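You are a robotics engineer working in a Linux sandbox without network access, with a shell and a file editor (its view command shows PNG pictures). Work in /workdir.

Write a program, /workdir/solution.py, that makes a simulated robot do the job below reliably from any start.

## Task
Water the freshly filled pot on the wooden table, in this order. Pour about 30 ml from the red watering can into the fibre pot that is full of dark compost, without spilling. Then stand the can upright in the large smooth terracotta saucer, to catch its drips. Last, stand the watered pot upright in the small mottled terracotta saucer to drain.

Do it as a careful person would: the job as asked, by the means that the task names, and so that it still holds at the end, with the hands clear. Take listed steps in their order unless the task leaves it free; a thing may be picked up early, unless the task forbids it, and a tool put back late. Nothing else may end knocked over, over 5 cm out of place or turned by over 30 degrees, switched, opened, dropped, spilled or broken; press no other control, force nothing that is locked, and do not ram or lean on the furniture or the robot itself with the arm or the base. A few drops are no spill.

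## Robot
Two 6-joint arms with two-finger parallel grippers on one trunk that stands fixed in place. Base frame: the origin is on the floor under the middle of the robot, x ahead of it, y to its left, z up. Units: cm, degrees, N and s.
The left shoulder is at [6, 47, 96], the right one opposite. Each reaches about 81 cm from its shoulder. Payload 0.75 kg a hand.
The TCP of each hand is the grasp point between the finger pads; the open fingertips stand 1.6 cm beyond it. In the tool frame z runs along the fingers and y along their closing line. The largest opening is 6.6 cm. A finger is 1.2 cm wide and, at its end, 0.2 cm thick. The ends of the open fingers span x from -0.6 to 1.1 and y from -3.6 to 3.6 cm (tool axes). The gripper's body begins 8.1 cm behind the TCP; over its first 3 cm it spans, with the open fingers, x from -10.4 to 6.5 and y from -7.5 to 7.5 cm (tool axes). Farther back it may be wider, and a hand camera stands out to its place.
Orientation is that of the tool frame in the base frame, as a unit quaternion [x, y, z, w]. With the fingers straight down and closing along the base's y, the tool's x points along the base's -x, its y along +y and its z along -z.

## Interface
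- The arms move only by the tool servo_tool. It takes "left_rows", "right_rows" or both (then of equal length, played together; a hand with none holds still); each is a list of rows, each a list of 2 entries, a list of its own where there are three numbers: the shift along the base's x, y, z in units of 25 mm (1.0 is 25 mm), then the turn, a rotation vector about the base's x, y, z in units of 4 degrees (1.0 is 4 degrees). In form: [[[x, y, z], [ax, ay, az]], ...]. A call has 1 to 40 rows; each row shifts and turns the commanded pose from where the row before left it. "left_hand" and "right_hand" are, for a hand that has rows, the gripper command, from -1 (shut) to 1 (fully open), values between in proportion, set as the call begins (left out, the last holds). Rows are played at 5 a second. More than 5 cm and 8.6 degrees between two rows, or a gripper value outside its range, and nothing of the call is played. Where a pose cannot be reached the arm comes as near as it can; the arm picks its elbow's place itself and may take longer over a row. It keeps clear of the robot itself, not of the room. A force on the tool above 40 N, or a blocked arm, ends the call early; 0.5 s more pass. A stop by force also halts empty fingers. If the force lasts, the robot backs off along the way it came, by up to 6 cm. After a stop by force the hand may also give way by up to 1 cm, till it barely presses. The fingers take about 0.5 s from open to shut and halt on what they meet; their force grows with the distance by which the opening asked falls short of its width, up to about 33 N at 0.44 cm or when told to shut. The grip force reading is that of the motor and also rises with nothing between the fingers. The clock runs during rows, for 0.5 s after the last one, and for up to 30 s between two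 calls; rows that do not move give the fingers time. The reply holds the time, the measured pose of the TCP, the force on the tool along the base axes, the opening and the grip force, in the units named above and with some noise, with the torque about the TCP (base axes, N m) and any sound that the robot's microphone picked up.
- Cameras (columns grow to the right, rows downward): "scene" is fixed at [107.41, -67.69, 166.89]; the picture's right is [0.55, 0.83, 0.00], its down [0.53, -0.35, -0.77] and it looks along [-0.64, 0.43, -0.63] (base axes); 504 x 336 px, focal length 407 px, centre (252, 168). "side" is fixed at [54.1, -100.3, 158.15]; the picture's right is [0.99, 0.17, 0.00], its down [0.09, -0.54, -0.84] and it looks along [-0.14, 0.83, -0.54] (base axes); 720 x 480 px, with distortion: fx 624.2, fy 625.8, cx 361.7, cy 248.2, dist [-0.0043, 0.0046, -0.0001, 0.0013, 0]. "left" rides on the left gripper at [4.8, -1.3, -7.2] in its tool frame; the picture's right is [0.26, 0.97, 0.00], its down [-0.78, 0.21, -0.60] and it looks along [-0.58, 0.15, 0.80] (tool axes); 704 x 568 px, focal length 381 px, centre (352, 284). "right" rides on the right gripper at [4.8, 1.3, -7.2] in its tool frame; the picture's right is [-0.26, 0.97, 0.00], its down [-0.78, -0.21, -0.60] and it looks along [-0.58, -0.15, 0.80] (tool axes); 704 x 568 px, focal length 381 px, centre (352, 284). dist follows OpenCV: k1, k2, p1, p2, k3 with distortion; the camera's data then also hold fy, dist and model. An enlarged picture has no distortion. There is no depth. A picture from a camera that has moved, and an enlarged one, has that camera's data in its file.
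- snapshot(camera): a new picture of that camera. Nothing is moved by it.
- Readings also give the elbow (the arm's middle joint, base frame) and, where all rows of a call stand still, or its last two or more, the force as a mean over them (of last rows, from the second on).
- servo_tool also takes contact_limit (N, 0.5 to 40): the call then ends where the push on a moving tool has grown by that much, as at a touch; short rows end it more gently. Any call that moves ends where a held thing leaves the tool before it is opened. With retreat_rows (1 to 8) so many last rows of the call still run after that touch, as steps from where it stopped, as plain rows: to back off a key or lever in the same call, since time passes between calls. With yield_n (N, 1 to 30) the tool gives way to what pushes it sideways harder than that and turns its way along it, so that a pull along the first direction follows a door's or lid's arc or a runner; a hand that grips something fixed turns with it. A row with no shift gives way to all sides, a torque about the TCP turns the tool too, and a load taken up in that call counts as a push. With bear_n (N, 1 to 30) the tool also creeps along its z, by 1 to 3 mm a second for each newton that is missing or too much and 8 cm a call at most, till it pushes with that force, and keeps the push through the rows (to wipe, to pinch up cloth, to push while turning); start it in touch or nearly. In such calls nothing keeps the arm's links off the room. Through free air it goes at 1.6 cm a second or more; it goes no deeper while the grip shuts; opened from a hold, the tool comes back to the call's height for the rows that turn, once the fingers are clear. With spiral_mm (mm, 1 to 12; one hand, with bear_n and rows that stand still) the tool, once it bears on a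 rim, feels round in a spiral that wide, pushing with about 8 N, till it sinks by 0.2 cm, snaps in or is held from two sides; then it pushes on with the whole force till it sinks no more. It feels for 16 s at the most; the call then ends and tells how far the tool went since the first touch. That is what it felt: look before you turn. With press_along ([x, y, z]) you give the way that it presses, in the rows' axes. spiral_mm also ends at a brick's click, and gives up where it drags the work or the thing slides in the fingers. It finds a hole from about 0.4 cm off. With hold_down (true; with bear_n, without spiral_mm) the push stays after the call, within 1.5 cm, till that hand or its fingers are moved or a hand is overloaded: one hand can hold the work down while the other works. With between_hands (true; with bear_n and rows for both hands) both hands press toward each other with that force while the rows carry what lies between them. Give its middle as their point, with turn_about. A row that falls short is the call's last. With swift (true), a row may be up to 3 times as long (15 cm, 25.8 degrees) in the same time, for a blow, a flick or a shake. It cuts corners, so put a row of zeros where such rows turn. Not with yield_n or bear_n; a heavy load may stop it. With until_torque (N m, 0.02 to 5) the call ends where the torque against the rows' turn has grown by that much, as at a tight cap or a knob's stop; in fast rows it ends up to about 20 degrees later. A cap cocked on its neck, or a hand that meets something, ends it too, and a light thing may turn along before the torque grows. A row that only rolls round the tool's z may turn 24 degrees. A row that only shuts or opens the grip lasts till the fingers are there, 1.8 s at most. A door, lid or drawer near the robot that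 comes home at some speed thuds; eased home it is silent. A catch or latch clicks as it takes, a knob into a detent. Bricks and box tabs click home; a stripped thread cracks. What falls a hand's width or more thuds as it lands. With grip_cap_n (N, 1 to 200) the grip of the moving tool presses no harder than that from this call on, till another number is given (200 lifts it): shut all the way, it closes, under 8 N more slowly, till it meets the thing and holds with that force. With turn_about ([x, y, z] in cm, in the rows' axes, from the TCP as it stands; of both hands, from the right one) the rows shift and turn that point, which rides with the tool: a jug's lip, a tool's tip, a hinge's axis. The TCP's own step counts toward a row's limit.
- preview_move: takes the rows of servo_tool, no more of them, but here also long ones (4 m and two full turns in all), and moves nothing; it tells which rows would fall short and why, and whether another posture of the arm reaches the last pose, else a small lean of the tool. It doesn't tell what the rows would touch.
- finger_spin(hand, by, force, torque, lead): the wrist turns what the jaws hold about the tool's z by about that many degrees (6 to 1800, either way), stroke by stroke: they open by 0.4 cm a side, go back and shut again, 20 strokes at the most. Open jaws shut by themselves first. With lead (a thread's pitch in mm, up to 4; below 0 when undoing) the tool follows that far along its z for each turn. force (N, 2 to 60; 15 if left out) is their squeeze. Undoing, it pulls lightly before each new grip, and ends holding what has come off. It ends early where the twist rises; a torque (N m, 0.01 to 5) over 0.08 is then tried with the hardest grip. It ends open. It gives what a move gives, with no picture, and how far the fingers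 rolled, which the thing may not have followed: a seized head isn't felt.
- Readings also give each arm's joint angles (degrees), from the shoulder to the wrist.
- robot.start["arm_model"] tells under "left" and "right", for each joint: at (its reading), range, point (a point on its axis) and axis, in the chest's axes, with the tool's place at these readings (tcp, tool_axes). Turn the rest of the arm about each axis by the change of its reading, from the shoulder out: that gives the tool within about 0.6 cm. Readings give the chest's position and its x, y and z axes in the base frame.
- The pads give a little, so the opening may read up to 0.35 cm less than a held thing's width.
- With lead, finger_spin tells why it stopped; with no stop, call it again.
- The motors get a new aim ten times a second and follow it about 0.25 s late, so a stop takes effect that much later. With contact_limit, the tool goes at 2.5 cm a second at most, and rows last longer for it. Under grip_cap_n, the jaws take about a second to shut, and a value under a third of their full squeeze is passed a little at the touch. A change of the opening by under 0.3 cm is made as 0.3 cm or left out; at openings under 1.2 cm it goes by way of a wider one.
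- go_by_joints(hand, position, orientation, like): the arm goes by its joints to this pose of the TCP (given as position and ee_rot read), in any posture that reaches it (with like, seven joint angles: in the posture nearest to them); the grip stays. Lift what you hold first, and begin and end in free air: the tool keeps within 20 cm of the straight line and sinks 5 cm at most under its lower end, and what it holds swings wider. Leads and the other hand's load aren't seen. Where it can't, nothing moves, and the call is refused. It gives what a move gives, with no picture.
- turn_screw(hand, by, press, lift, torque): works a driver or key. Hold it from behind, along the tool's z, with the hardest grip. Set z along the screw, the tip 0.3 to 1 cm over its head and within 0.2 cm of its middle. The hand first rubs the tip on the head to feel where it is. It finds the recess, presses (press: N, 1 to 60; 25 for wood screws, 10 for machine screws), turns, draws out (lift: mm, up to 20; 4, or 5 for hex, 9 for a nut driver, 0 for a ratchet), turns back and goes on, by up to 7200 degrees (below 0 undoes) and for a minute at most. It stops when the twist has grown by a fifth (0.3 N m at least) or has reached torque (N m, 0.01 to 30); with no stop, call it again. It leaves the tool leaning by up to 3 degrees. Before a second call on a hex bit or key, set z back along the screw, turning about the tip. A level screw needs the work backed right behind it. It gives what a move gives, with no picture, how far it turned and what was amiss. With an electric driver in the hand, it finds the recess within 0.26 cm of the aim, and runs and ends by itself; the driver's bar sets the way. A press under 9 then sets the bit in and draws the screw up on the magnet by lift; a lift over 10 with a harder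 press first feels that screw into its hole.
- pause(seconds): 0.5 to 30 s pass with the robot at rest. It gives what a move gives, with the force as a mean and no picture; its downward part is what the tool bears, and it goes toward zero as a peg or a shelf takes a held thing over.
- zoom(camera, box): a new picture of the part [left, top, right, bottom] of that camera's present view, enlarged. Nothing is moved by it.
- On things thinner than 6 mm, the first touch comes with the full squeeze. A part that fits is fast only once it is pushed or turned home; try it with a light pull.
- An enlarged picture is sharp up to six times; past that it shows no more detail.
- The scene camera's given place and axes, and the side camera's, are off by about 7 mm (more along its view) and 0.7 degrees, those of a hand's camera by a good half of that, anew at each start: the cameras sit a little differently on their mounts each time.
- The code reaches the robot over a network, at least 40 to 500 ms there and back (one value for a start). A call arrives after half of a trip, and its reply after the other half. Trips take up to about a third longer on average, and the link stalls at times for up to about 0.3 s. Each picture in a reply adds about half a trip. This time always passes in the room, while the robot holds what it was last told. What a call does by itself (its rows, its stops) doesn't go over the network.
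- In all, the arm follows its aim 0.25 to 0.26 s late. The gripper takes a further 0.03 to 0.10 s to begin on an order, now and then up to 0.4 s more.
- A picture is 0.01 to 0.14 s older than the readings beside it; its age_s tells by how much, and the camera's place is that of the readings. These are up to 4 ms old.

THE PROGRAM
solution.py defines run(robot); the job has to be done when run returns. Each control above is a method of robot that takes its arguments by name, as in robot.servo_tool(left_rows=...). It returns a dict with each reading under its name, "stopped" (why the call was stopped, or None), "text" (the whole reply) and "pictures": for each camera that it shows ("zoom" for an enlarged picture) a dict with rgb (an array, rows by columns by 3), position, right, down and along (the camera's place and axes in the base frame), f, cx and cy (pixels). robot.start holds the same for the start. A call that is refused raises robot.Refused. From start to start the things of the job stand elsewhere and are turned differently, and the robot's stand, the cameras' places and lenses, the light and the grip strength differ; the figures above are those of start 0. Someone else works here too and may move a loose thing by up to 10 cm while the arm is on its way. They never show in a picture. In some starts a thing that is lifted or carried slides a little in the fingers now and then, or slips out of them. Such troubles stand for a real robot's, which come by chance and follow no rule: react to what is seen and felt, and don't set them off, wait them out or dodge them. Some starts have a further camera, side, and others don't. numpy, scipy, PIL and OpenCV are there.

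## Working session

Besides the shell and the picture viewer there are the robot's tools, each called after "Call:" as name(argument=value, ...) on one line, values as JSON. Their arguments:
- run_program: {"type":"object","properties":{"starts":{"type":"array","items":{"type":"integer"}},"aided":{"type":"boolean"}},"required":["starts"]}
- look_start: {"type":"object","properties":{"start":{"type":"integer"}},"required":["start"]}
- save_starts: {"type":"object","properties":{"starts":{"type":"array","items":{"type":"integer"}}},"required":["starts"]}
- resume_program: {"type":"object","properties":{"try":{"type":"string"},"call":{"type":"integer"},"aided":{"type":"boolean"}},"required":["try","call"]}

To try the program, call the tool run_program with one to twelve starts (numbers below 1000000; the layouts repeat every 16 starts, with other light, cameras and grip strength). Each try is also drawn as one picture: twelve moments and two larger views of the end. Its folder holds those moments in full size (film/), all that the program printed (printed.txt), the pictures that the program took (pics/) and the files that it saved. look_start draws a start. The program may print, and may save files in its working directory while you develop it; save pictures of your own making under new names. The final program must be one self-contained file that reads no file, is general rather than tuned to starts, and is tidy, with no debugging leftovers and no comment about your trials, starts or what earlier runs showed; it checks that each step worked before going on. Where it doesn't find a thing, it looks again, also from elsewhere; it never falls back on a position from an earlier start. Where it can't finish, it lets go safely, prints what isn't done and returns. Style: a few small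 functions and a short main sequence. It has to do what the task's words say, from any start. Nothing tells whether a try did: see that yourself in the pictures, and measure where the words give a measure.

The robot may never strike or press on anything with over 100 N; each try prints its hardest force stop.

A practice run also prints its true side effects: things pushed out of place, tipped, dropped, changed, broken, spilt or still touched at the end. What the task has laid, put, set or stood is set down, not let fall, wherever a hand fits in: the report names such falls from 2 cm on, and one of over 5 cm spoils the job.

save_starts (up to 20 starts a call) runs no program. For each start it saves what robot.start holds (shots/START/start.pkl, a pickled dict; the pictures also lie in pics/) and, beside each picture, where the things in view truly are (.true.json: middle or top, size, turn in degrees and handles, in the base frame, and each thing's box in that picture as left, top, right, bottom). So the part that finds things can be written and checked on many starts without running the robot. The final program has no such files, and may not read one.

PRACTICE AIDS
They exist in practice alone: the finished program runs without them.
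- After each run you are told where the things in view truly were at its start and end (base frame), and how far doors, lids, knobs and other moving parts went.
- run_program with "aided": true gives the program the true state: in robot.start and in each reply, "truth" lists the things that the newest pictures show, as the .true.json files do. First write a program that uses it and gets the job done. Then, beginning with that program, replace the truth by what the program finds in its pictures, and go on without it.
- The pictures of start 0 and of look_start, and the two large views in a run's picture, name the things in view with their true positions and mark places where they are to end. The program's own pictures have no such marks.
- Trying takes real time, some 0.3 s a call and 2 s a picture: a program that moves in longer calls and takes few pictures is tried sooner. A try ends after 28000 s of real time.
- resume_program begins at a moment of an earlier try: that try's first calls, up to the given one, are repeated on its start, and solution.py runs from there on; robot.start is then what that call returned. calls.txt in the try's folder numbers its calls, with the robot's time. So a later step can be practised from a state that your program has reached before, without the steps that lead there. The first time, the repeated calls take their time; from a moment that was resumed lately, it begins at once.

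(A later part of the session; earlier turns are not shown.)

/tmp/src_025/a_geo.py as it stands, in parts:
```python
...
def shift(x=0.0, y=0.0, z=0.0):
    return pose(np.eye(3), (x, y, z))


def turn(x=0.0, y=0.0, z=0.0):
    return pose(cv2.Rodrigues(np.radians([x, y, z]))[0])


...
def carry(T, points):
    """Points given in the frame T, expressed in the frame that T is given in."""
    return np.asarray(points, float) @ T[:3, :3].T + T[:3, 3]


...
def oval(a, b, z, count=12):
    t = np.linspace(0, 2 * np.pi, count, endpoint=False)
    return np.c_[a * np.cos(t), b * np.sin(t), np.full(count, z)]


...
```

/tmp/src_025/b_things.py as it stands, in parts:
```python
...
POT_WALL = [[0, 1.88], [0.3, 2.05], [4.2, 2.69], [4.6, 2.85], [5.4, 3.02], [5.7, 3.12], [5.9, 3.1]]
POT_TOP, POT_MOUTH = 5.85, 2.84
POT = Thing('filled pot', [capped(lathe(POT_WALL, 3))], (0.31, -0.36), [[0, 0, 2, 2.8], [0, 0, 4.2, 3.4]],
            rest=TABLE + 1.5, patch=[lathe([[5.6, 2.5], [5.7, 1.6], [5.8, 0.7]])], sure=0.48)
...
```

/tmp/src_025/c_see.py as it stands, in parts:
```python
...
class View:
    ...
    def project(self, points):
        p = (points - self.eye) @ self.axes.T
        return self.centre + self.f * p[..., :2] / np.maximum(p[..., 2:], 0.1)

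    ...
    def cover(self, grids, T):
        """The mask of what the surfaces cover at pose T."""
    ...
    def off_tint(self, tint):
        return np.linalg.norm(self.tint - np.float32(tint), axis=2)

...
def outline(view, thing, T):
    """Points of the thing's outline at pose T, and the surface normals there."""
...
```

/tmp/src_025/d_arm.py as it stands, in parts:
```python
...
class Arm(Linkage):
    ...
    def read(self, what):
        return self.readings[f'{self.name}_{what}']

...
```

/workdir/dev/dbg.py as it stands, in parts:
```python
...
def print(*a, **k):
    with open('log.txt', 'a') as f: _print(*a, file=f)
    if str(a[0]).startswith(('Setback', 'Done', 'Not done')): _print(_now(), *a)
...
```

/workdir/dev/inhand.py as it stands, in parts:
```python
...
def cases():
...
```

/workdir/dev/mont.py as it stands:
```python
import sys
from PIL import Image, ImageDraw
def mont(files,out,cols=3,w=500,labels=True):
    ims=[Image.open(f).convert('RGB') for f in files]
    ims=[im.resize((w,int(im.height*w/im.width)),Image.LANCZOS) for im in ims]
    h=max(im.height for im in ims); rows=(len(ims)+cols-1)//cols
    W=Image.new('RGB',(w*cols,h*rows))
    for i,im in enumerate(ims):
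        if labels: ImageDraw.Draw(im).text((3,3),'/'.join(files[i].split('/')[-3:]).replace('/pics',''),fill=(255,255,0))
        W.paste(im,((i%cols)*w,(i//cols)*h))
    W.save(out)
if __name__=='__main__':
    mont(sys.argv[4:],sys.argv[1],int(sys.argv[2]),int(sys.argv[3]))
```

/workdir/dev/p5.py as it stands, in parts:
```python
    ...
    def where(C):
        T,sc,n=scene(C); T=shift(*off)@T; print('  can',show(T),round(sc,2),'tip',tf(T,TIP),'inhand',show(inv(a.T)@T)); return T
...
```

```bash
cd /workdir && cat src/f_job.py
```

```text
# ---------------------------------------------------------------- finding things

class Job:
    """The two arms, where the things stand, and how far the work has come."""

    def __init__(self, robot):
        readings = dict(robot.start)
        self.robot, self.places, self.poured = robot, {}, 0.0
        self.setbacks, self.dice = 0, np.random.default_rng(0)
        self.left, self.right = Arm(robot, 'left', readings), Arm(robot, 'right', readings)
        self.fixed = {camera: View(picture) for camera, picture in robot.start['pictures'].items()
                      if camera not in ('left', 'right')}

    def other(self, arm):
        return self.left if arm is self.right else self.right

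    def whim(self):
        """A chance cost, once a step has had setbacks, so that its next plan differs from the last."""
        return self.dice.uniform(0, 0.5 * self.setbacks)


def locate(view, thing, guess):
    """The thing's pose in the view, near the guess or as far from it as it may have been moved."""
    slack, best, best_score = (2, 2, 2, 6, 6, 6), None, thing.sure
    slid = slide_onto(view, thing, guess, 11, 3)[0]
    around = [shift(*2 * side * axis) @ T for axis in np.eye(3) for side in (1, -1) for T in (slid, guess)]
    for count, T in enumerate([guess, slid] + around):
        T, score = fit(view, thing, fit(view, thing, T, slack)[0], slack)
        score -= 0.03 * min(distance(T, guess), 3)
        if score > best_score:
            best, best_score = T, score
        if count and best_score > thing.sure + 0.12:
            break
    if best is None:
        raise Setback(f'the {thing.name} does not show where it should')
    return best


def enlarged(job, camera, thing, T):
    """A view of that fixed camera that the thing about fills."""
    view = job.fixed[camera]
    middle, size = carry(T, thing.middle), np.array(view.shape[::-1])
    half = size / size[1] * min(view.f * (0.6 * thing.size[0] + 3) / view.depth(middle), size[1] / 2)
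    centre = np.clip(view.project(middle), half, size - half)
    box = np.clip(np.r_[centre - half, centre + half], 0, np.r_[size, size])
    return View(job.robot.zoom(camera=camera, box=box.tolist())['pictures']['zoom'])


def fixed_matches(job, thing):
    """The poses and scores of what looks most like the thing to the fixed cameras."""
    slack, found = (3, 3, 0.3, 0.7, 0.7, 20), []
    for camera in job.fixed:
        view = View(job.robot.snapshot(camera=camera)['pictures'][camera])
        found += [(*fit(view, thing, T, slack), camera) for T in guesses(view, thing)]
    found.sort(key=lambda match: -match[1])
    return [fit(enlarged(job, camera, thing, T), thing, T, slack) for T, _, camera in found[:2]]


def hand_matches(job, thing, spot):
    """The same as seen from above the spot by the nearer free hand, which is then parked again."""
    arm = min((job.left, job.right), key=lambda arm: (arm.hold is not None, abs(arm.shoulder[1] - spot[1])))
    try:
        watch(job, arm, oval(18, 18, TABLE) + [*spot, 0], shift(*spot, TABLE + 15), (-0.3, 0, 1), 0.3)
    except Setback:
        return []
    view = arm.look()
    travel(job, arm, arm.parked)
    return [fit(view, thing, T, (3, 3, 2, 5, 5, 20)) for T in guesses(view, thing)]


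def find(job, thing):
    """Looks for the thing, from elsewhere if need be, and notes where it stands.

    One that has been seen and is now hidden keeps its place: a hand's camera checks that before anything touches it.
    """
    last = job.places.get(thing)
    for spot in [None] + (SURVEY if last is None else [last[:2, 3]] * 2):
        matches = fixed_matches(job, thing) if spot is None else hand_matches(job, thing, spot)
        matches = [(T, score - 0.15 * (last is not None and distance(T, last) > 15)) for T, score in matches]
        T, score = max(matches, key=lambda match: match[1], default=(None, 0))
        if score > thing.sure + 0.08:
            job.places[thing] = shift(*T[:2, 3], thing.rest) @ turn(z=heading(T) if thing is CAN else 0)
            break
    if thing not in job.places:
        raise Setback(f'the {thing.name} was not found')
    return job.places[thing]


# ---------------------------------------------------------------- handling things

def travel(job, arm, goal):
    if abs(goal - arm.aim).max() > 1:
        for q in plan_travel(job, arm, goal):
            arm.jump(q)


def watch(job, arm, points, frame, direction, spread, sweep=()):
    """Brings the free arm's camera to a view of the points, clear of the other arm's coming postures."""
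    other = job.other(arm)
    keep_off = np.vstack([other.bulk(q) for q in [other.aim, *sweep[::2]]])
    for q in plan_view(job, arm, points, frame, direction, spread, keep_off):
        with contextlib.suppress(Setback):
            return travel(job, arm, q)
    raise Setback(f'the {arm.name} camera has no view of the work')


def load_pose(arm):
    if not arm.holds():
        raise Setback(f'the {arm.grip.thing.name} is not in the hand')
    return arm.pose() @ arm.hold


def close_in(arm, place, grasp):
    """Takes the open hand to the grasp, with a look at each halt; gives the thing's pose by the arm's readings."""
    thing = arm.grip.thing
    seen = locate(arm.look(), thing, place)
    for back, _ in APPROACH[1:] + APPROACH[-1:]:
        if distance(seen, place) > 7:
            break
        if back < 0:
            arm.fingers(arm.grip.opening)
        arm.move(seen @ grasp @ shift(z=-back))
        seen = locate(arm.look(), thing, seen)
        off = distance(arm.pose(), seen @ grasp @ shift(z=-back))
        if off > 1.5 + 0.3 * back:
            break
        if back < 0 and off < 0.6:
            return seen
    raise Setback(f'the {thing.name} has moved')


def pick(job, arm, grip):
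    """Takes the thing and lifts it."""
    thing = grip.thing
    place = find(job, thing)
    travel(job, job.other(arm), job.other(arm).parked)
    grasp, q = plan_grasp(job, arm, grip)
    travel(job, arm, q)
    arm.grip = grip
    seen = close_in(arm, place, grasp)
    arm.fingers(-1, grip_cap_n=grip.force)
    arm.hold, arm.origin = inv(arm.pose()) @ seen, seen
    arm.bias = inv(shift(*seen[:2, 3], thing.rest) @ turn(z=heading(seen))) @ seen
    arm.play(arm.line(arm.aim, [shift(z=0.2) @ load_pose(arm)], arm.hold) * 4, weight_share=1)
    arm.move(shift(z=grip.lift) @ seen, arm.hold)
    load_pose(arm)


def let_go(arm):
    """Opens the hand and draws it back from the thing."""
    arm.hold = None
    arm.fingers(arm.grip.opening, grip_cap_n=200)
    arm.grip = None
    arm.play(arm.line(arm.aim, drawn_back(arm.tool(arm.aim)), step=1.2))
    arm.fingers(1)


def set_down(arm, seat):
    """Lowers the load onto the seat, lets that take its weight, and lets go."""
    arm.play(arm.line(arm.aim, [shift(z=-0.25) @ seat], arm.hold, step=0.25))
    arm.play([arm.aim] * 6, weight_share=0)
    let_go(arm)


class Sighting:
    """Repeated looks from one place at an arm's load and at the thing that it is brought to."""

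    def __init__(self, job, watcher, arm, target):
        self.watcher, self.arm, self.target = watcher, arm, target
        self.offset, self.place, self.seen = np.eye(4), job.places[target], None
        self.look()

    def look(self):
        self.view = self.watcher.look()
        believed = load_pose(self.arm)
        self.load = believed if self.watcher is self.arm else locate(self.view, self.arm.grip.thing, self.offset @ believed)
        self.offset = self.load @ inv(believed)
        guess = shift(*(self.load - believed)[:3, 3]) @ self.place if self.seen is None else self.seen
        self.seen = locate(self.view, self.target, guess)

    def aim(self, up=None):
        """The target's frame, turned as the load is, where the arm has to take it to be."""
        axes = axes_from(self.seen[:3, 2] if up is None else up, self.load[:3, 1])
        return inv(self.offset) @ pose(axes, self.seen[:3, 3])


def bring(job, arm, goal):
    """Moves the load a short way to the goal, provided that the other arm is not in the way."""
    if distance(goal, load_pose(arm)) > 11 or clearance(job, arm, arm.line(arm.aim, [goal], arm.hold), [POT]) < 1:
        raise Setback(f'the {arm.grip.thing.name} cannot be brought to its place')
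    arm.move(goal, arm.hold, step=0.8)


# ---------------------------------------------------------------- the steps

def vertical(job, sighting):
    """The vertical as the watching camera has it, carried over from the fixed cameras by way of the can."""
    believed, ups = load_pose(job.right), []
    for camera in job.fixed:
        with contextlib.suppress(Setback):
            ups.append(locate(enlarged(job, camera, CAN, believed), CAN, believed)[2, :3])
    return sighting.load[:3, :3] @ unit(np.mean(ups or [(believed @ inv(job.right.bias))[2, :3]], axis=0))


def line_up(job, sighting, tilt, up=None):
    """Brings the can to rest at this tilt with its lip over the pot."""
    for _ in range(6):
        goal, can = sighting.aim(up) @ pouring(tilt), load_pose(job.right)
        off = distance(goal @ shift(*CAN_LIP), can @ shift(*CAN_LIP))
        if off < 0.6 and np.linalg.norm(step_between(goal, can)[1]) < 2:
            return
        bring(job, job.right, shift(z=0.8 if off > 2 else 0) @ goal)
        sighting.look()
    raise Setback('the spout does not come to rest over the pot')


def steady_volume(sighting, up):
    """The ml in the can, from looks that agree."""
    volumes = []
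    while len(volumes) < 2 or len(volumes) < 5 and abs(volumes[-1] - volumes[-2]) > 1.2:
        sighting.look()
        volumes.append(water_volume(sighting.view, sighting.load, up))
    return np.median(volumes)


def burst(arm, pot, rest, tilt, seconds):
    """Tilts the can from rest, holds it there and tilts it back, all in one call."""
    tilts = [*np.linspace(rest, tilt, 7), *[tilt] * round(seconds * 5), *np.linspace(tilt, rest, 6)[1:]]
    path = [arm.line(arm.aim, [pot @ pouring(angle)], arm.hold)[-1] for angle in tilts]
    arm.play(path + path[-1:] * 3)


def dose(job, sighting):
    """Pours in bursts, reading the waterline after each, till the pot has had its share."""
    up, head, rate = vertical(job, sighting), 1.0, 6.0
    rest = tilt_for(water_volume(sighting.view, sighting.load, up), 0) - 6
    line_up(job, sighting, rest, up)
    volume = steady_volume(sighting, up)
    for _ in range(15):
        if job.poured > DOSE - DOSE_SLACK or head > 2.5:
            break
        line_up(job, sighting, rest, up)
        seconds = np.clip(min(DOSE - job.poured, 13) / rate - 0.4, 0, 3)
        before, expected = job.poured, rate * (seconds + 0.4)
        job.poured += expected
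        burst(job.right, sighting.aim(up), rest, tilt_for(volume, head), seconds)
        left = steady_volume(sighting, up)
        flowed, volume = volume - left, left
        job.poured = before + flowed
        if flowed < 0.3 * expected:
            head += 0.3
        elif flowed > 4:
            rate = flowed / (seconds + 0.4)
    if job.poured < DOSE - DOSE_SLACK:
        raise Setback('the water does not flow')


def survey(job):
    for thing in (CAN, POT, LARGE_SAUCER, SMALL_SAUCER):
        find(job, thing)


def water_pot(job):
    arm, watcher = job.right, job.left
    if job.poured > DOSE - DOSE_SLACK:
        return
    if arm.hold is None:
        pick(job, arm, CAN_GRIP)
    find(job, POT)
    _, pot, path = plan_pour(job, arm, arm.aim, arm.hold)
    arm.play(path)
    arm.move(pot @ shift(z=2) @ pouring(POUR_TILTS[0]) @ arm.bias, arm.hold)
    resting = pot @ pouring(POUR_TILTS[1])
    points = np.vstack([carry(resting, [*oval(3.7, 2.6, CAN_MOUTH, 8), CAN_LIP, [9, 0, 5.6], [0, 4, 1], [0, -4, 1]]),
                        carry(pot, oval(3, 3, POT_TOP, 4))])
    sweep = arm.line(arm.aim, [pot @ pouring(tilt) @ arm.bias for tilt in POUR_TILTS], arm.hold)
    watch(job, watcher, points, resting @ shift(z=CAN_MOUTH), (0.08, 0.53, 1), (0.1, 0.03, 0), sweep)
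    sighting = Sighting(job, watcher, arm, POT)
    line_up(job, sighting, POUR_TILTS[0])
    with contextlib.suppress(Setback):
        watcher.move(sighting.offset @ sighting.aim() @ inv(pot) @ watcher.tool(watcher.aim))
    sighting.look()
    dose(job, sighting)
    withdraw(job)


def floor(saucer):
    return shift(z=SAUCER_FLOOR * saucer.size[2])


def carry_to(job, arm, grip, saucer, short):
    """Carries the thing to the saucer; gives its pose when stood there, and the arm's postures yet to come."""
    if arm.hold is None:
        pick(job, arm, grip)
    seat, path, sweep = plan_seat(job, arm, (find(job, saucer) @ floor(saucer))[:3, 3], short)
    arm.play(path)
    return seat, sweep


def stand(job, sighting):
    """Sets the load down in the sighted saucer and sees that it stands there."""
    thing, saucer = sighting.arm.grip.thing, sighting.target
    seat = sighting.aim() @ floor(saucer)
    set_down(sighting.arm, seat)
    job.places[thing] = job.places[saucer] @ floor(saucer) @ turn(z=heading(seat))
    view = sighting.watcher.look()
    stands = inv(locate(view, saucer, sighting.seen) @ floor(saucer)) @ locate(view, thing, sighting.offset @ seat)
    if lean(stands) > 8 or np.linalg.norm(stands[:3, 3]) > 2:
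        raise Setback(f'the {thing.name} does not stand well in the {saucer.name}')
    withdraw(job)


def stand_can(job):
    """The can fits its saucer closely, so the other hand watches it all the way down."""
    arm, watcher, saucer = job.right, job.left, LARGE_SAUCER
    seat, sweep = carry_to(job, arm, CAN_GRIP, saucer, 0)
    facing = pose(axes_from(UP, np.cross(UP, watcher.shoulder - seat[:3, 3])), carry(seat, [0, 0, 4]))
    points = np.vstack([carry(seat, CAN.balls[:, :3]), carry(job.places[saucer], saucer.balls[:, :3])])
    watch(job, watcher, points, facing, (1, 0, 0.9), (0.1, 0.4, 0.2), sweep)
    sighting, height = Sighting(job, watcher, arm, saucer), 3.5
    for _ in range(7):
        seat = sighting.aim() @ floor(saucer)
        off = np.linalg.norm((inv(seat) @ load_pose(arm))[:2, 3])
        if height == 1 and off < 0.35:
            return stand(job, sighting)
        height = 1 if off < 0.7 else 3.5
        bring(job, arm, seat @ shift(z=height))
        sighting.look()
    raise Setback(f'the {CAN.name} does not come to rest over the {saucer.name}')


def stand_pot(job):
    """The fingers hide the pot from the other hand, so its own hand sights the saucer past it."""
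    arm, saucer = job.left, SMALL_SAUCER
    carry_to(job, arm, POT_GRIP, saucer, 6 + (0, -1.5, 1.5)[job.setbacks % 3])
    sighting = Sighting(job, arm, arm, saucer)
    bring(job, arm, hovering(arm, sighting.aim() @ floor(saucer), 6.5))
    sighting.look()
    bring(job, arm, sighting.aim() @ floor(saucer) @ shift(z=2.5))
    stand(job, sighting)


def withdraw(job):
    """Brings a load upright and clear of the table, and the free hands out of the way."""
    job.left.call(job.robot.pause, seconds=0.5)
    for arm in (job.left, job.right):
        if arm.holds():
            T = arm.tool(arm.aim) @ arm.hold
            level = shift(*T[:2, 3], arm.grip.thing.rest + arm.grip.lift) @ turn(z=heading(T)) @ arm.bias
            arm.move(level, arm.hold)
        elif arm.grip:
            let_go(arm)
    for arm in (job.left, job.right):
        if arm.hold is None:
            travel(job, arm, arm.parked)


def go_back(job):
    """Withdraws, and brings a load back over the place it was taken from, where it hides nothing."""
    withdraw(job)
    for arm in (job.left, job.right):
        if arm.holds():
            centre = job.places[POT if arm.grip.thing is CAN else CAN][:3, 3]
            over = shift(z=arm.grip.lift) @ arm.origin
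            arm.play(arm.line(arm.aim, arc(load_pose(arm), over, centre), arm.hold))
            arm.move(over, arm.hold)


def put_back(job):
    """Stands a load where it was taken from, and clears the hands."""
    go_back(job)
    for arm in (job.left, job.right):
        if arm.holds():
            set_down(arm, arm.origin)
    withdraw(job)


def attempt(job, step):
    """Tries the step a few times; tells why it failed, or None."""
    for job.setbacks in range(6):
        try:
            return step(job)
        except Setback as setback:
            trouble = setback
            print(f'Setback: {trouble}.')
            with contextlib.suppress(Setback):
                go_back(job)
    return trouble


def run(robot):
    job = Job(robot)
    steps = [('finding the things', survey),
             ('watering the pot', water_pot),
             ('standing the can in the large saucer', stand_can),
             ('standing the pot in the small saucer', stand_pot)]
    for number, (_, step) in enumerate(steps):
        trouble = attempt(job, step)
        if trouble:
            attempt(job, put_back)
            print(f'Not done, as {trouble}: ' + ', '.join(name for name, _ in steps[number:]) + '.')
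            return
    print(f'Done: {job.poured:.0f} ml poured, and the can and the pot stand in their saucers.')
```

```bash
cd /workdir && cat dev/dbg.py && cat dev/inhand.py && cat dev/off.py && ls && ls runs 2>/dev/null | tail -5
```

```text
# ---- development logging
import pickle, time, traceback
np.set_printoptions(suppress=True, linewidth=200, precision=2)
_N = [0]; _J = []
_print = print
def print(*a, **k):
    with open('log.txt', 'a') as f: _print(*a, file=f)
    if str(a[0]).startswith(('Setback', 'Done', 'Not done')): _print(_now(), *a)
def _show(T): return f"{T[:3,3].round(2)} ypr {Rotation.from_matrix(T[:3,:3]).as_euler('ZYX',degrees=True).round(1)}"
def _now(): return '%6.1f' % _J[-1].left.readings['time'] if _J else ''
def _wrap(name, after, owner=None):
    f = getattr(owner, name) if owner else globals()[name]
    def g(*a, **k):
        try: r = f(*a, **k)
        except Setback as e:
            if name not in ('line',): print(_now(), name, 'FAILS', e)
            raise
        t = after(r, *a, **k)
        if t: print(_now(), name, t)
        return r
    setattr(owner, name, g) if owner else globals().__setitem__(name, g)
_wrap('__init__', lambda r, job, robot: _J.append(job), Job)
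_last = {}
_fit = fit
def fit(view, thing, guess, slack):
    T, sc = _fit(view, thing, guess, slack)
    if sc >= max(_last.setdefault('all', []), default=0): _last.update(T=T, sc=sc)
    _last['all'].append(round(float(sc), 2)); return T, sc
_V = View.__init__
def _vinit(self, picture):
    _V(self, picture); self.n = _N[0]; _N[0] += 1
    self.raw = picture
View.__init__ = _vinit
_locate = locate
_LOG = []
def locate(view, thing, guess, *a, **k):
    _last['all'] = []
    try:
        _last['T'] = _locate(view, thing, guess, *a, **k); return _last['T']
    finally:
        T = _last['T']; print(_now(), f'  see#{view.n} {thing.name[:7]}', _show(T), _last['all'][1::2], 'off %.1f d %.0f' % (distance(T, guess), view.depth(T[:3, 3])))
        _LOG.append((view.n, thing.name, guess, T, view.eye)); pickle.dump(_LOG, open('log.pkl', 'wb'))
        if not hasattr(view, 'im'):
            view.im = np.array(view.raw['rgb'])[..., ::-1].copy()
            cv2.imwrite(f'v{view.n:03d}_raw.png', view.im); cv2.imwrite(f'v{view.n:03d}_hid.png', np.uint8(view.hidden) * 255); pickle.dump({k: v for k, v in view.raw.items() if k != 'rgb'}, open(f'v{view.n:03d}.pkl', 'wb'))
        try:
            for where, layer in contours(view, thing, T):
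                X, o = where(T); u, n = on_picture(view, X, o); d, ok = edge_offsets(layer, u, n, 3)
                for p, good in zip(u, ok & (abs(d) < 1.5)): cv2.circle(view.im, tuple(int(c) for c in np.clip(p - .5, -99, 999).round()), 1, (255, 255, 0) if good else (255, 0, 255), -1)
        except Exception: pass
        cv2.imwrite(f'v{view.n:03d}.jpg', view.im)
_find = find
def find(job, thing):
    _last['all'] = []; r = _find(job, thing); print(_now(), 'find', thing.name, r[:2, 3], '%.0f' % heading(r), _last['all']); return r
_wrap('plan_grasp', lambda r, job, arm, grip: f'{_show(r[0])} q {r[1].round()}')
_wrap('plan_seat', lambda r, *a: f'{_show(r[0])} q {r[1][-1].round()}')
_wrap('watch', lambda r, job, arm, pts, frame, *a: f'{arm.aim.round()} eye {carry(inv(frame), (arm.pose() @ arm.camera)[:3, 3]).round()}')
_wrap('pick', lambda r, job, arm, grip: f"width {arm.read('grip_width')} force {arm.read('grasp_force')} tool in thing {_show(inv(arm.hold))} bias {_show(arm.bias)} mount {arm.mount_error} {arm.mount_score:.2f}")
_wrap('vertical', lambda r, job, s: f'{r.round(3)} by pot {s.seen[:3,2].round(3)} by arm {(s.load[:3,:3] @ (load_pose(s.arm) @ inv(s.arm.bias))[2,:3]).round(3)}')
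def _wv(r, view, can, up):
    e = carry(inv(can), view.eye) - [0, 0, 11.1]; X = waterline(view, can); h = X @ (up @ can[:3, :3]); k = abs(h - np.median(h)) < .25
    return f'V {r:.1f} tilt {lean(can, up):.1f} lat {np.degrees(np.arctan2(e[1], e[2])):.0f} fwd {np.degrees(np.arctan2(e[0], e[2])):.0f} n {k.sum()}/{len(X)} x {X[k,0].min():.1f}..{X[k,0].max():.1f} slope {np.degrees(np.polyfit(X[k,0], h[k], 1)[0]):.1f}'
_wrap('water_volume', _wv)
_wrap('steady_volume', lambda r, s, up: f'{r:.1f} lip {carry(inv(s.aim(up)) @ load_pose(s.arm), CAN_LIP)}')
_wrap('burst', lambda r, arm, pot, rest, tilt, sec: f'rest {rest:.1f} tilt {tilt:.1f} s {sec:.2f} poured~ {_J[-1].poured:.1f}')
_wrap('bring', lambda r, job, arm, goal: f'err {np.concatenate(step_between(goal, load_pose(arm)))} width {arm.read("grip_width")}')
_wrap('set_down', lambda r, arm, seat: _show(seat))
_wrap('aim', lambda r, s, *a: None if s.target is POT else 'load in target ' + _show(inv(r) @ load_pose(s.arm)), Sighting)
_play = Arm.play
def _plog(self, path, *a, **k):
    try: _play(self, path, *a, **k)
    finally:
        with open('arm.txt', 'a') as f: _print(_now(), self.name[0], len(path), 'q', self.aim.round(1), 'e', self.aim - self.joints(), 'way', self.way.astype(int), 'trim', self.trim, 'xyz', (self.pose() - self.tool(self.aim))[:3, 3], 'fk', (self.pose() - self.tool(self.joints()))[:3, 3], 'w', self.read('grip_width'), 'F', self.read('force'), k, file=f)
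Arm.play = _plog
ONLY = '@ONLY@'
if 'noside' in ONLY:
    _init = Job.__init__
    def _noside(job, robot): _init(job, robot); job.fixed.pop('side', None)
    Job.__init__ = _noside
if 'blind' in ONLY:
    def fixed_matches(job, thing): return []
if 'pot' in ONLY:
    def water_pot(job): pass
    def stand_can(job): pass
if 'tilt' in ONLY:
    def stand_pot(job):
        arm = job.left
        k = int(job.robot.start['left_position'][0] * 100) % 3
        grip = POT_GRIP._replace(force=(10, 18, 200)[k]); print('Done force', grip.force)
        carry_to(job, arm, grip, SMALL_SAUCER, 6)
        base = arm.tool(arm.aim)
        for a in (0, 15, 28, -15, 0):
            arm.move(base @ turn(y=a))
            T = load_pose(arm)
            for camera in job.fixed:
                with contextlib.suppress(Setback): locate(enlarged(job, camera, POT, T), POT, T)
            print('tilt', a, arm.read('grip_width'), arm.read('grasp_force'))
            pickle.dump((arm.hold, arm.bias, base), open('hold.pkl', 'wb'))
            with contextlib.suppress(Setback): locate(arm.look(), POT, T)
        put_back(job)
_run = run
def run(robot):
    t = time.process_time()
    try: _run(robot)
    except Exception: traceback.print_exc(file=__import__('sys').stdout)
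    print(_now(), 'cpu %.0f' % (time.process_time() - t), 'views', _N[0])
exec(open('/workdir/dev/off.py').read())
import re,os
def cases():
    for r in sorted(glob.glob('runs/02[4-9]*')+glob.glob('runs/03*')):
        run=os.path.basename(r)
        if not os.path.exists(r+'/log.txt'): continue
        L=open(r+'/log.txt').read().split('\n')
        for i,l in enumerate(L):
            m=re.search(r'pick width (\S+) force (\S+) tool in thing \[(.*?)\] ypr \[(.*?)\]',l)
            if not m or float(m[1])<4.5: continue
            H=pose(Rotation.from_euler('ZYX',np.array(m[4].split(),float),degrees=True).as_matrix(),np.array(m[3].split(),float))
            n=next((int(re.search(r'see#(\d+)',k)[1]) for k in L[i:] if 'see#' in k and 'small' in k),None)
            for n in ([34,43,46] if run.startswith('026') else [n] if n else []):
                v,d=saved(run,n); p=pickle.load(open(f'{r}/v{n:03d}.pkl','rb'))
                tool=pose(v.axes.T,np.array(p['position']))@inv(CAMS['left'])
                v.hidden=v.cover([(FINGER+[0,float(m[1])/2,0])*[1,s,1] for s in (1,-1)],tool)>0
                yield f'{run[:3]}_{run[9:]}_{n}',v,tool,inv(H)
import sys,json,glob,pickle,time
from PIL import Image
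exec(''.join(open(f).read() for f in sorted(glob.glob('/workdir/src/*.py'))))
np.set_printoptions(suppress=True,linewidth=200,precision=2)
def load(f):
    p=json.load(open(f[:-4]+'.json')); p['position']=np.array(p['position']); p['rgb']=np.array(Image.open(f).convert('RGB')); return p
def truth_poses(tr):
    out={}
    for t in tr:
        c=np.array(t['centre']); n=t['name']
        if 'watering' in n: out[CAN]=shift(*c-[0,0,8.3])@turn(z=t['yaw']+180)@shift(-4.35)
        if 'filled' in n: out[POT]=shift(*c-[0,0,2.97])
        if 'saucer' in n: out[LARGE_SAUCER if t['size'][0]>13 else SMALL_SAUCER]=shift(c[0],c[1],85)
    return out
def start_truth(i):
    out={}
    for cam in ('scene','side'):
        tr=json.load(open(f'/workdir/shots/{i%16}/pics/000_{cam}.true.json')); out.update(truth_poses(tr if isinstance(tr,list) else tr['things']))
    return out
def show(T): return f"{T[:3,3].round(2)} ypr {Rotation.from_matrix(T[:3,:3]).as_euler('ZYX',degrees=True).round(1)}"
def draw(im,view,thing,T,col=(0,255,255)):
    for where,layer in contours(view,thing,T):
        X,o=where(T); u,n=on_picture(view,X,o); d,ok=edge_offsets(layer,u,n,3)
        for a,k in zip(u,ok&(abs(d)<1.5)): cv2.circle(im,tuple((a-.5).round().astype(int)),1,col if k else (255,0,255),-1)
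    return im
def saved(run,n):
    p=pickle.load(open(f'/workdir/runs/{run}/v{n:03d}.pkl','rb')); p['rgb']=np.array(Image.open(f'/workdir/runs/{run}/v{n:03d}_raw.png').convert('RGB')); v=View(p)
    L=[e for e in pickle.load(open(f'/workdir/runs/{run}/log.pkl','rb')) if e[0]==n]; v.eye=L[0][4]; v.raw=p['rgb']
    by={t.name:t for t in (CAN,POT,LARGE_SAUCER,SMALL_SAUCER)}
    return v,{by[e[1]]:(e[2],e[3]) for e in L}
CAMS=pickle.load(open('/workdir/dev/cam.pkl','rb'))
BY={t.name:t for t in (CAN,POT,LARGE_SAUCER,SMALL_SAUCER)}
def saved2(run,n):
    v,d=saved(run,n); p=pickle.load(open(f'/workdir/runs/{run}/v{n:03d}.pkl','rb'))
    import os
    if os.path.exists(f'/workdir/runs/{run}/v{n:03d}_hid.png'):
        v.hidden=cv2.imread(f'/workdir/runs/{run}/v{n:03d}_hid.png',0)>0
    elif abs(v.f-381)<25 and v.shape==(568,704):
        best=None
        for side in CAMS:
            tool=pose(v.axes.T,np.array(p['position']))@inv(CAMS[side])
            for w in (6.6,3.8,5.0):
                if (w==5.0)!=(list(d)==[SMALL_SAUCER]): continue
                g=[(FINGER+[0,w/2,0])*[1,s,1] for s in (1,-1)]; m=v.cover(g,tool)>0; band=(cv2.dilate(np.uint8(m),np.ones((25,25)))>0); inn=m&~(cv2.erode(np.uint8(m),np.ones((25,25)))>0)
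                sc=v.light[band&~m].mean()-v.light[inn].mean()
                if w==5.0: m=v.cover(g+[carry(inv(shift(-.2,0,3.6)@turn(y=132)),POT.grids[0])],tool)>0
                if best is None or sc>best[0]: best=(sc,m)
        v.hidden=best[1]
    return v,d
def views(pattern):
    import os
    for r in sorted(glob.glob('/workdir/runs/'+pattern)):
        run=os.path.basename(r)
        for n in sorted({e[0] for e in pickle.load(open(r+'/log.pkl','rb'))}): yield run,n,[e[1] for e in pickle.load(open(r+'/log.pkl','rb')) if e[0]==n]
__pycache__
dev
mk.sh
my
pics
runs
shots
solution.py
src
start0
tab.py
026_start112
026_start118
026_start13
026_start3
026_start9
```

```bash
cd /workdir && cat dev/fake.py; ls dev; cat dev/t31.py | head -80
```

```text
exec(open('dev/off.py').read())
import traceback
class Robot:
    class Refused(Exception): pass
    servo_tool='servo'; go_by_joints='joints'; pause='pause'
W={}; LOG=[]; rng=np.random.default_rng(0)
def call(self,control,**a):
    T=self.tool(self.aim); r=self.readings; n=self.name
    r[n+'_position']=T[:3,3]; r[n+'_ee_rot']=Rotation.from_matrix(T[:3,:3]).as_quat(); r[n+'_joint angles']=np.insert(self.aim*self.sign,2,0)
    if n+'_hand' in a: r[n+'_grip_width']=3.3*(a[n+'_hand']+1) if a[n+'_hand']>-1 else np.mean(self.grip.widths)
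    if self.hold is not None: W[self.grip.thing]=T@self.hold
    W['calls']+=1; W['jumps']+=control=='joints'
Arm.call=call; Arm.look=lambda self: None
def locate(view,thing,guess): return W[thing]
def find(job,thing):
    T=W[thing]; job.places[thing]=shift(*T[:2,3]+W['err'],thing.rest)@turn(z=heading(T) if thing is CAN else 0); return job.places[thing]
def water_volume(*a): return W['V']
def vertical(*a): return UP
_burst=burst
def burst(*a): _burst(*a); W['V']-=5*(a[-1]+.35)
def wrap(name,fmt):
    f=globals()[name]
    def g(*a,**k):
        t=time.time(); r=f(*a,**k)
        if DEPTH[0]==0 and VERB: print('   ',name,'%.1fs'%(time.time()-t),fmt(a,r))
        return r
    globals()[name]=g
DEPTH=[0]; VERB=len(sys.argv)>2
_pg=plan_grasp
def plan_grasp(*a):
    DEPTH[0]+=1
    try: return _pg(*a)
    finally: DEPTH[0]-=1
wrap('plan_grasp',lambda a,r:f"tool az {np.degrees(np.arctan2(r[0][1,2],r[0][0,2])):.0f} flip {r[0][0,0]>0} q {r[1].round()}")
wrap('plan_pour',lambda a,r:f"cost {r[0]:.2f} az {heading(r[1]):.0f} q {r[2][-1].round()} n {len(r[2])}")
wrap('plan_seat',lambda a,r:f"az {heading(r[0]):.0f} q {r[1][-1].round()} n {len(r[1])}")
def vf(a,r):
    if not r: return 'none'
    job,arm,pts,frame=a[:4]; e=carry(inv(frame),(arm.tool(r[0])@arm.camera)[:3,3])
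    return f"{len(r)} q {r[0].round()} eye {e.round()} d {np.linalg.norm(e):.0f} gap {gap(arm.balls(r[0]),a[6]):.1f}"
wrap('plan_view',vf)
if __name__=='__main__':
  for i in eval(sys.argv[1]):
    r=Robot(); r.start=pickle.load(open(f'shots/{i%16}/start.pkl','rb'))
    W.clear(); W.update(start_truth(i)); W.update(calls=0,jumps=0,V=rng.uniform(150,400),err=rng.normal(0,1,2))
    if i>=16:
        th=[CAN,POT,LARGE_SAUCER,SMALL_SAUCER][rng.integers(4)]; a=rng.uniform(0,6.28); d=rng.uniform(4,10); W[th]=shift(d*np.cos(a),d*np.sin(a))@W[th]; print(th.name,d*np.cos(a),d*np.sin(a))
    t=time.time(); print(i,end=' ' if not VERB else '\n')
    try: run(r)
    except Exception: traceback.print_exc()
    print('      calls',W['calls'],'jumps',W['jumps'],'%.0fs'%(time.time()-t))
arm2.py
base.py
cam.pkl
dbg.py
fake.py
fitshape.py
inhand.py
kin.py
lev.py
mkres.py
mont.py
off.py
p1.py
p10.py
p2.py
p3.py
p4.py
p5.py
p6.py
p7.py
p8.py
p9.py
shape.pkl
shape.py
t1.py
t10.py
t11.py
t12.py
t13.py
t14.py
t15.py
t16.py
t17.py
t18.py
t2.py
t20.py
t21.py
t22.py
t23.py
t24.py
t25.py
t26.py
t27.py
t28.py
t29.py
t3.py
t30.py
t31.py
t4.py
t5.py
t6.py
t7.py
t8.py
t9.py
trim.py
util.py
vis.py
exec(open('/workdir/dev/inhand.py').read())
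ims=[]
for name,v,tool,hold in cases():
    T=tool@hold; core=cv2.erode(v.cover(POT.grids,T),np.ones((61,61)))>0
    tint=np.median(v.tint[core],0); d=cv2.GaussianBlur(v.off_tint(tint),(0,0),2)
    im=np.uint8(np.clip(d*600,0,255)); im=cv2.cvtColor(im,cv2.COLOR_GRAY2BGR); im[v.hidden,0]=160
    X,o=outline(v,POT,T)
    for a in v.project(X): cv2.circle(im,tuple(a.astype(int)),2,(0,0,255),-1)
    cv2.imwrite(f'/tmp/{name}.png',im); ims.append(f'/tmp/{name}.png')
open('/tmp/ims','w').write(' '.join(ims))
```

```bash
cd /workdir && cat > dev/t32.py <<'EOF'
exec(open('/workdir/dev/inhand.py').read())
ims=[]
for name,v,tool,hold in cases():
    T=tool@hold
    im=v.raw[...,::-1].copy()
    X,o=outline(v,POT,T)
    for a in v.project(X): cv2.circle(im,tuple(a.astype(int)),2,(0,0,255),-1)
    for a in v.project(carry(T,oval(POT_MOUTH,POT_MOUTH,POT_TOP,60))): cv2.circle(im,tuple(a.astype(int)),2,(0,255,0),-1)
    cv2.putText(im,name,(5,30),0,1,(0,255,255),2)
    cv2.imwrite(f'/tmp/{name}.png',im); ims.append(f'/tmp/{name}.png')
open('/tmp/ims','w').write(' '.join(ims)); print(len(ims), ims)
EOF
python3 dev/t32.py; python3 dev/mont.py my/a.png 4 440 $(cat /tmp/ims | tr ' ' '\n' | grep -E '025_(118|105|112|116|119)|026_3_')
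```

```text
31 ['/tmp/024_100_55.png', '/tmp/024_101_67.png', '/tmp/024_102_54.png', '/tmp/024_103_55.png', '/tmp/024_104_83.png', '/tmp/024_106_53.png', '/tmp/024_108_58.png', '/tmp/024_109_58.png', '/tmp/024_110_54.png', '/tmp/024_111_57.png', '/tmp/025_104_71.png', '/tmp/025_105_78.png', '/tmp/025_107_71.png', '/tmp/025_108_70.png', '/tmp/025_112_90.png', '/tmp/025_113_72.png', '/tmp/025_114_74.png', '/tmp/025_115_74.png', '/tmp/025_116_86.png', '/tmp/025_117_71.png', '/tmp/025_118_69.png', '/tmp/025_119_72.png', '/tmp/026_10_34.png', '/tmp/026_10_43.png', '/tmp/026_10_46.png', '/tmp/026_118_34.png', '/tmp/026_118_43.png', '/tmp/026_118_46.png', '/tmp/026_3_34.png', '/tmp/026_3_43.png', '/tmp/026_3_46.png']
```

View /workdir/my/a.png

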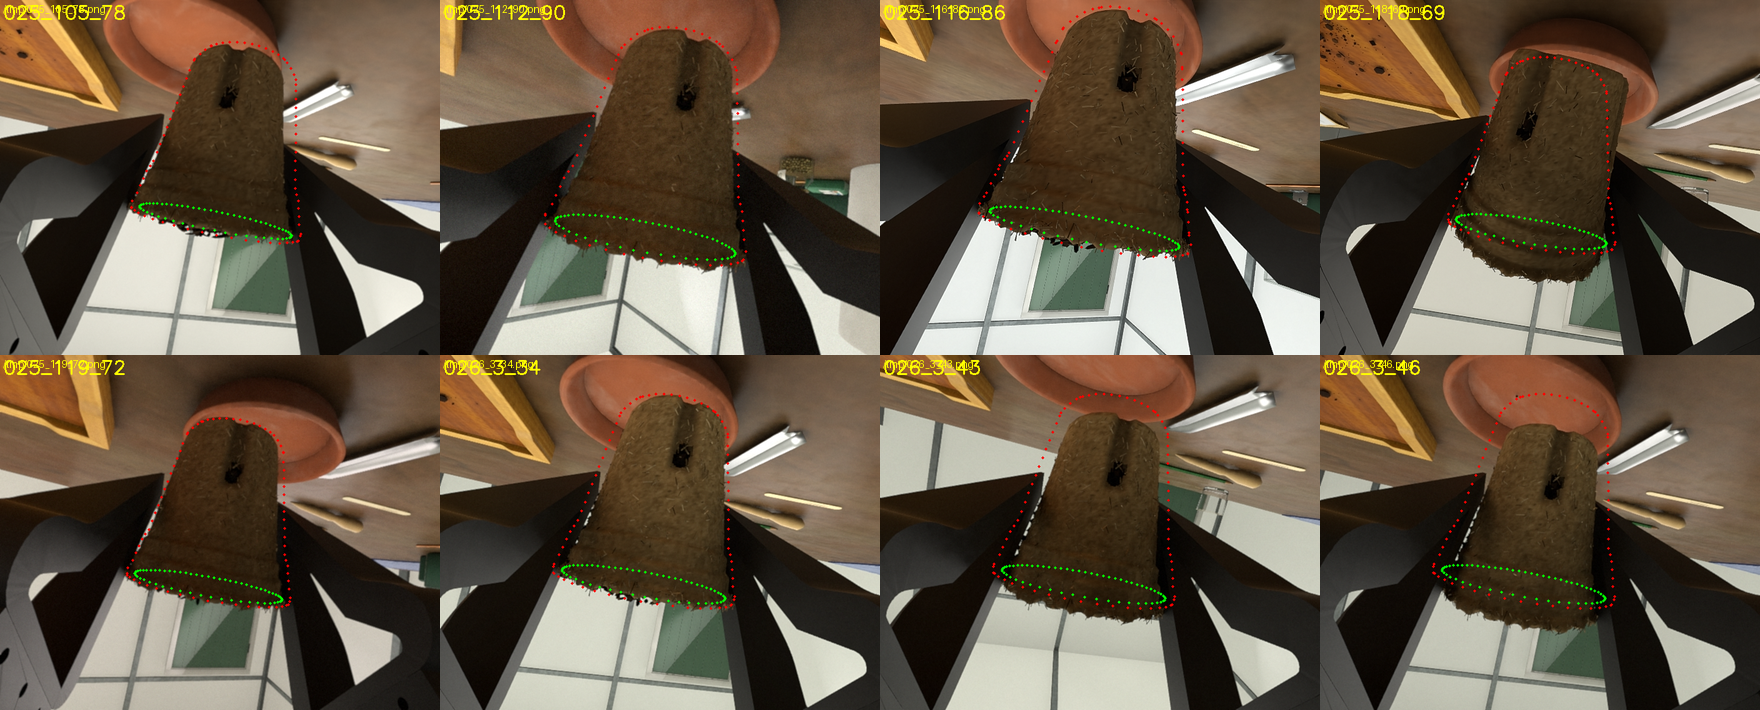

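```bash
cd /workdir && cat > dev/t33.py <<'EOF'
exec(open('/workdir/dev/inhand.py').read())
from scipy.optimize import minimize
def in_fingers(view, tool, hold):
    core = cv2.erode(view.cover(POT.grids, tool @ hold), np.ones((61, 61))) > 0
    like = np.clip((0.17 - cv2.GaussianBlur(view.off_tint(np.median(view.tint[core], 0)), (0, 0), 2)) / 0.04, -1, 1)
    like = cv2.resize(np.where(view.hidden | (view.light < 2.8), 0, like), None, fx=0.5, fy=0.5, interpolation=cv2.INTER_AREA)
    rings = np.vstack([oval(r, r, z, 36) for z, r in POT_WALL])
    def slipped(p): return shift(*p[:3]) @ turn(y=10 * p[3]) @ hold
    def misfit(p):
        hull = cv2.convexHull(np.int32(view.project(carry(tool @ slipped(p), rings)) * 4))
        return -np.sum(like * cv2.fillConvexPoly(np.zeros_like(like), hull, 1, 8, 3)) / core.sum() * 4 + 0.002 * np.sum(np.square(p))
    out = []
    for pitch in (0, -2, 2):
        r = minimize(misfit, [0,0,0,pitch], method='Nelder-Mead', options=dict(initial_simplex=np.vstack([np.zeros(4), np.eye(4)*0.7])+[0,0,0,pitch], xatol=0.02, fatol=1e-4))
        out.append((round(r.fun,3), r.x.round(2), r.nfev))
    best = min(out, key=lambda o: o[0])
    return slipped(best[1]), out, misfit(np.zeros(4)), like
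ims=[]
for name,v,tool,hold in cases():
    t=time.time(); H,out,m0,like=in_fingers(v,tool,hold)
    print(name,'%.3f'%m0,[(o[0],o[1].tolist()) for o in out],'%.1fs'%(time.time()-t))
    im=cv2.cvtColor(np.uint8(cv2.resize(like,v.shape[::-1])*127+127),cv2.COLOR_GRAY2BGR)//2+v.raw[...,::-1]//2
    for T,c in ((tool@hold,(0,0,255)),(tool@H,(0,255,0))):
        for a in v.project(outline(v,POT,T)[0]): cv2.circle(im,tuple(a.astype(int)),2,c,-1)
    cv2.imwrite(f'/tmp/{name}.png',im)
EOF
python3 dev/t33.py; python3 dev/mont.py my/a.png 4 440 $(cat /tmp/ims | tr ' ' '\n' | grep -E '025_(118|105|112|116|119)|026_3_')
```

```text
024_100_55 -1.327 [(np.float64(-1.406), [-0.25, -0.08, 0.36, 0.05]), (np.float64(-1.396), [0.09, -0.07, -0.16, -1.2]), (np.float64(-1.408), [-0.34, 0.0, 0.68, 0.43])] 0.2s
024_101_67 -1.316 [(np.float64(-1.414), [-0.22, 0.24, 0.27, -0.1]), (np.float64(-1.396), [0.13, 0.21, -0.25, -1.55]), (np.float64(-1.402), [-0.37, 0.34, 0.91, 0.98])] 0.2s
024_102_54 -1.475 [(np.float64(-1.51), [-0.13, 0.11, 0.15, -0.01]), (np.float64(-1.489), [0.37, 0.08, -0.45, -1.8]), (np.float64(-1.508), [-0.14, 0.14, 0.22, 0.17])] 0.1s
024_103_55 -1.279 [(np.float64(-1.318), [-0.22, -0.02, 0.28, 0.14]), (np.float64(-1.294), [0.27, -0.06, -0.46, -1.52]), (np.float64(-1.31), [-0.24, 0.05, 0.53, 0.62])] 0.1s
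024_104_83 -1.069 [(np.float64(-1.139), [-0.3, -0.09, 0.41, 0.26]), (np.float64(-1.103), [0.16, -0.1, -0.64, -1.49]), (np.float64(-1.137), [-0.33, -0.0, 0.44, 0.28])] 0.1s
024_106_53 -1.257 [(np.float64(-1.336), [-0.21, 0.22, 0.22, -0.01]), (np.float64(-1.337), [-0.22, 0.2, 0.22, -0.0]), (np.float64(-1.335), [-0.23, 0.2, 0.29, 0.13])] 0.1s
024_108_58 -1.324 [(np.float64(-1.431), [-0.33, 0.31, 0.31, -0.08]), (np.float64(-1.41), [0.11, 0.26, -0.36, -1.62]), (np.float64(-1.43), [-0.34, 0.27, 0.33, -0.04])] 0.1s
024_109_58 -1.164 [(np.float64(-1.255), [-0.31, 0.11, 0.32, 0.04]), (np.float64(-1.222), [0.05, 0.05, -0.36, -1.42]), (np.float64(-1.257), [-0.43, 0.14, 0.61, 0.51])] 0.1s
024_110_54 -1.486 [(np.float64(-1.561), [-0.23, 0.06, 0.33, -0.07]), (np.float64(-1.547), [0.18, 0.09, -0.06, -1.56]), (np.float64(-1.565), [-0.26, 0.14, 0.54, 0.31])] 0.1s
024_111_57 -1.001 [(np.float64(-1.159), [-0.39, -0.7, 0.61, 0.78]), (np.float64(-1.162), [-0.4, -0.79, 0.5, 0.43]), (np.float64(-1.161), [-0.37, -0.75, 0.51, 0.56])] 0.1s
025_104_71 -1.095 [(np.float64(-1.18), [-0.25, -0.18, 0.4, 0.13]), (np.float64(-1.177), [-0.15, -0.27, 0.09, -0.43]), (np.float64(-1.18), [-0.2, -0.17, 0.22, -0.16])] 0.1s
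025_105_78 -1.325 [(np.float64(-1.441), [-0.31, -0.17, 0.52, 0.14]), (np.float64(-1.426), [0.14, -0.2, -0.09, -1.51]), (np.float64(-1.441), [-0.41, -0.2, 0.72, 0.35])] 0.1s
025_107_71 -1.408 [(np.float64(-1.46), [-0.23, -0.0, 0.24, 0.12]), (np.float64(-1.442), [0.22, 0.01, -0.43, -1.66]), (np.float64(-1.458), [-0.28, 0.06, 0.36, 0.38])] 0.1s
025_108_70 -1.410 [(np.float64(-1.469), [-0.26, 0.13, 0.18, -0.06]), (np.float64(-1.45), [0.25, 0.16, -0.45, -1.84]), (np.float64(-1.468), [-0.3, 0.18, 0.32, 0.19])] 0.1s
025_112_90 -1.188 [(np.float64(-1.234), [-0.23, -0.0, 0.3, 0.19]), (np.float64(-1.21), [0.09, -0.02, -0.61, -1.0]), (np.float64(-1.233), [-0.22, -0.03, 0.28, 0.14])] 0.2s
025_113_72 -1.225 [(np.float64(-1.322), [-0.3, -0.32, 0.41, 0.19]), (np.float64(-1.305), [0.15, -0.35, -0.34, -1.65]), (np.float64(-1.322), [-0.28, -0.33, 0.34, 0.06])] 0.2s
025_114_74 -1.302 [(np.float64(-1.36), [-0.23, -0.06, 0.35, 0.17]), (np.float64(-1.33), [0.1, -0.07, -0.44, -1.34]), (np.float64(-1.362), [-0.25, -0.05, 0.42, 0.27])] 0.1s
025_115_74 -1.294 [(np.float64(-1.391), [-0.23, 0.16, 0.23, -0.18]), (np.float64(-1.372), [-0.01, 0.23, -0.27, -0.8]), (np.float64(-1.386), [-0.37, 0.22, 0.62, 0.44])] 0.1s
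025_116_86 -1.125 [(np.float64(-1.198), [-0.2, -0.03, 0.36, 0.11]), (np.float64(-1.17), [0.1, -0.09, -0.49, -1.21]), (np.float64(-1.196), [-0.32, -0.01, 0.7, 0.54])] 0.1s
025_117_71 -1.300 [(np.float64(-1.42), [-0.31, 0.39, 0.18, -0.08]), (np.float64(-1.389), [0.12, 0.34, -0.59, -1.71]), (np.float64(-1.421), [-0.35, 0.46, 0.22, -0.04])] 0.1s
025_118_69 -1.720 [(np.float64(-2.029), [0.16, 0.17, -0.63, 0.75]), (np.float64(-2.056), [0.14, 0.15, -0.45, 1.71]), (np.float64(-2.057), [0.13, 0.13, -0.43, 1.93])] 0.1s
025_119_72 -1.400 [(np.float64(-1.434), [-0.19, -0.12, 0.32, 0.2]), (np.float64(-1.415), [0.28, -0.11, -0.35, -1.56]), (np.float64(-1.434), [-0.18, -0.08, 0.26, 0.09])] 0.1s
026_10_34 -1.141 [(np.float64(-1.202), [-0.23, 0.35, 0.23, -0.01]), (np.float64(-1.177), [0.22, 0.25, -0.31, -1.62]), (np.float64(-1.186), [-0.47, 0.49, 0.94, 1.26])] 0.1s
026_10_43 -0.830 [(np.float64(-0.901), [-0.27, 0.32, 0.32, 0.02]), (np.float64(-0.878), [0.08, 0.2, 0.05, -1.27]), (np.float64(-0.885), [-0.48, 0.51, 1.31, 0.87])] 0.1s
026_10_46 -1.137 [(np.float64(-1.202), [-0.27, 0.34, 0.29, 0.03]), (np.float64(-1.178), [0.21, 0.23, -0.24, -1.65]), (np.float64(-1.188), [-0.45, 0.49, 0.9, 1.18])] 0.1s
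026_118_34 -1.416 [(np.float64(-1.459), [-0.2, 0.17, 0.25, 0.07]), (np.float64(-1.44), [0.24, 0.08, -0.46, -1.63]), (np.float64(-1.459), [-0.21, 0.18, 0.27, 0.14])] 0.1s
026_118_43 -1.303 [(np.float64(-1.354), [-0.24, 0.15, 0.25, -0.0]), (np.float64(-1.335), [0.22, 0.06, -0.47, -1.54]), (np.float64(-1.315), [-0.47, 0.26, 0.86, 1.4])] 0.1s
026_118_46 -1.408 [(np.float64(-1.452), [-0.22, 0.19, 0.22, 0.02]), (np.float64(-1.432), [0.25, 0.08, -0.55, -1.53]), (np.float64(-1.452), [-0.23, 0.21, 0.29, 0.18])] 0.1s
026_3_34 -1.268 [(np.float64(-1.333), [-0.17, 0.15, 0.29, 0.01]), (np.float64(-1.313), [0.26, 0.14, -0.48, -1.54]), (np.float64(-1.333), [-0.23, 0.19, 0.48, 0.29])] 0.1s
026_3_43 -0.957 [(np.float64(-1.182), [-0.71, 0.26, 0.34, 0.18]), (np.float64(-1.155), [-0.15, 0.18, -0.65, -1.85]), (np.float64(-1.18), [-0.74, 0.35, 0.53, 0.51])] 0.1s
026_3_46 -0.897 [(np.float64(-1.323), [-1.02, 0.17, 0.32, 0.51]), (np.float64(-1.301), [-0.61, 0.06, -0.72, -1.1]), (np.float64(-1.323), [-1.02, 0.32, 0.34, 0.53])] 0.1s
```

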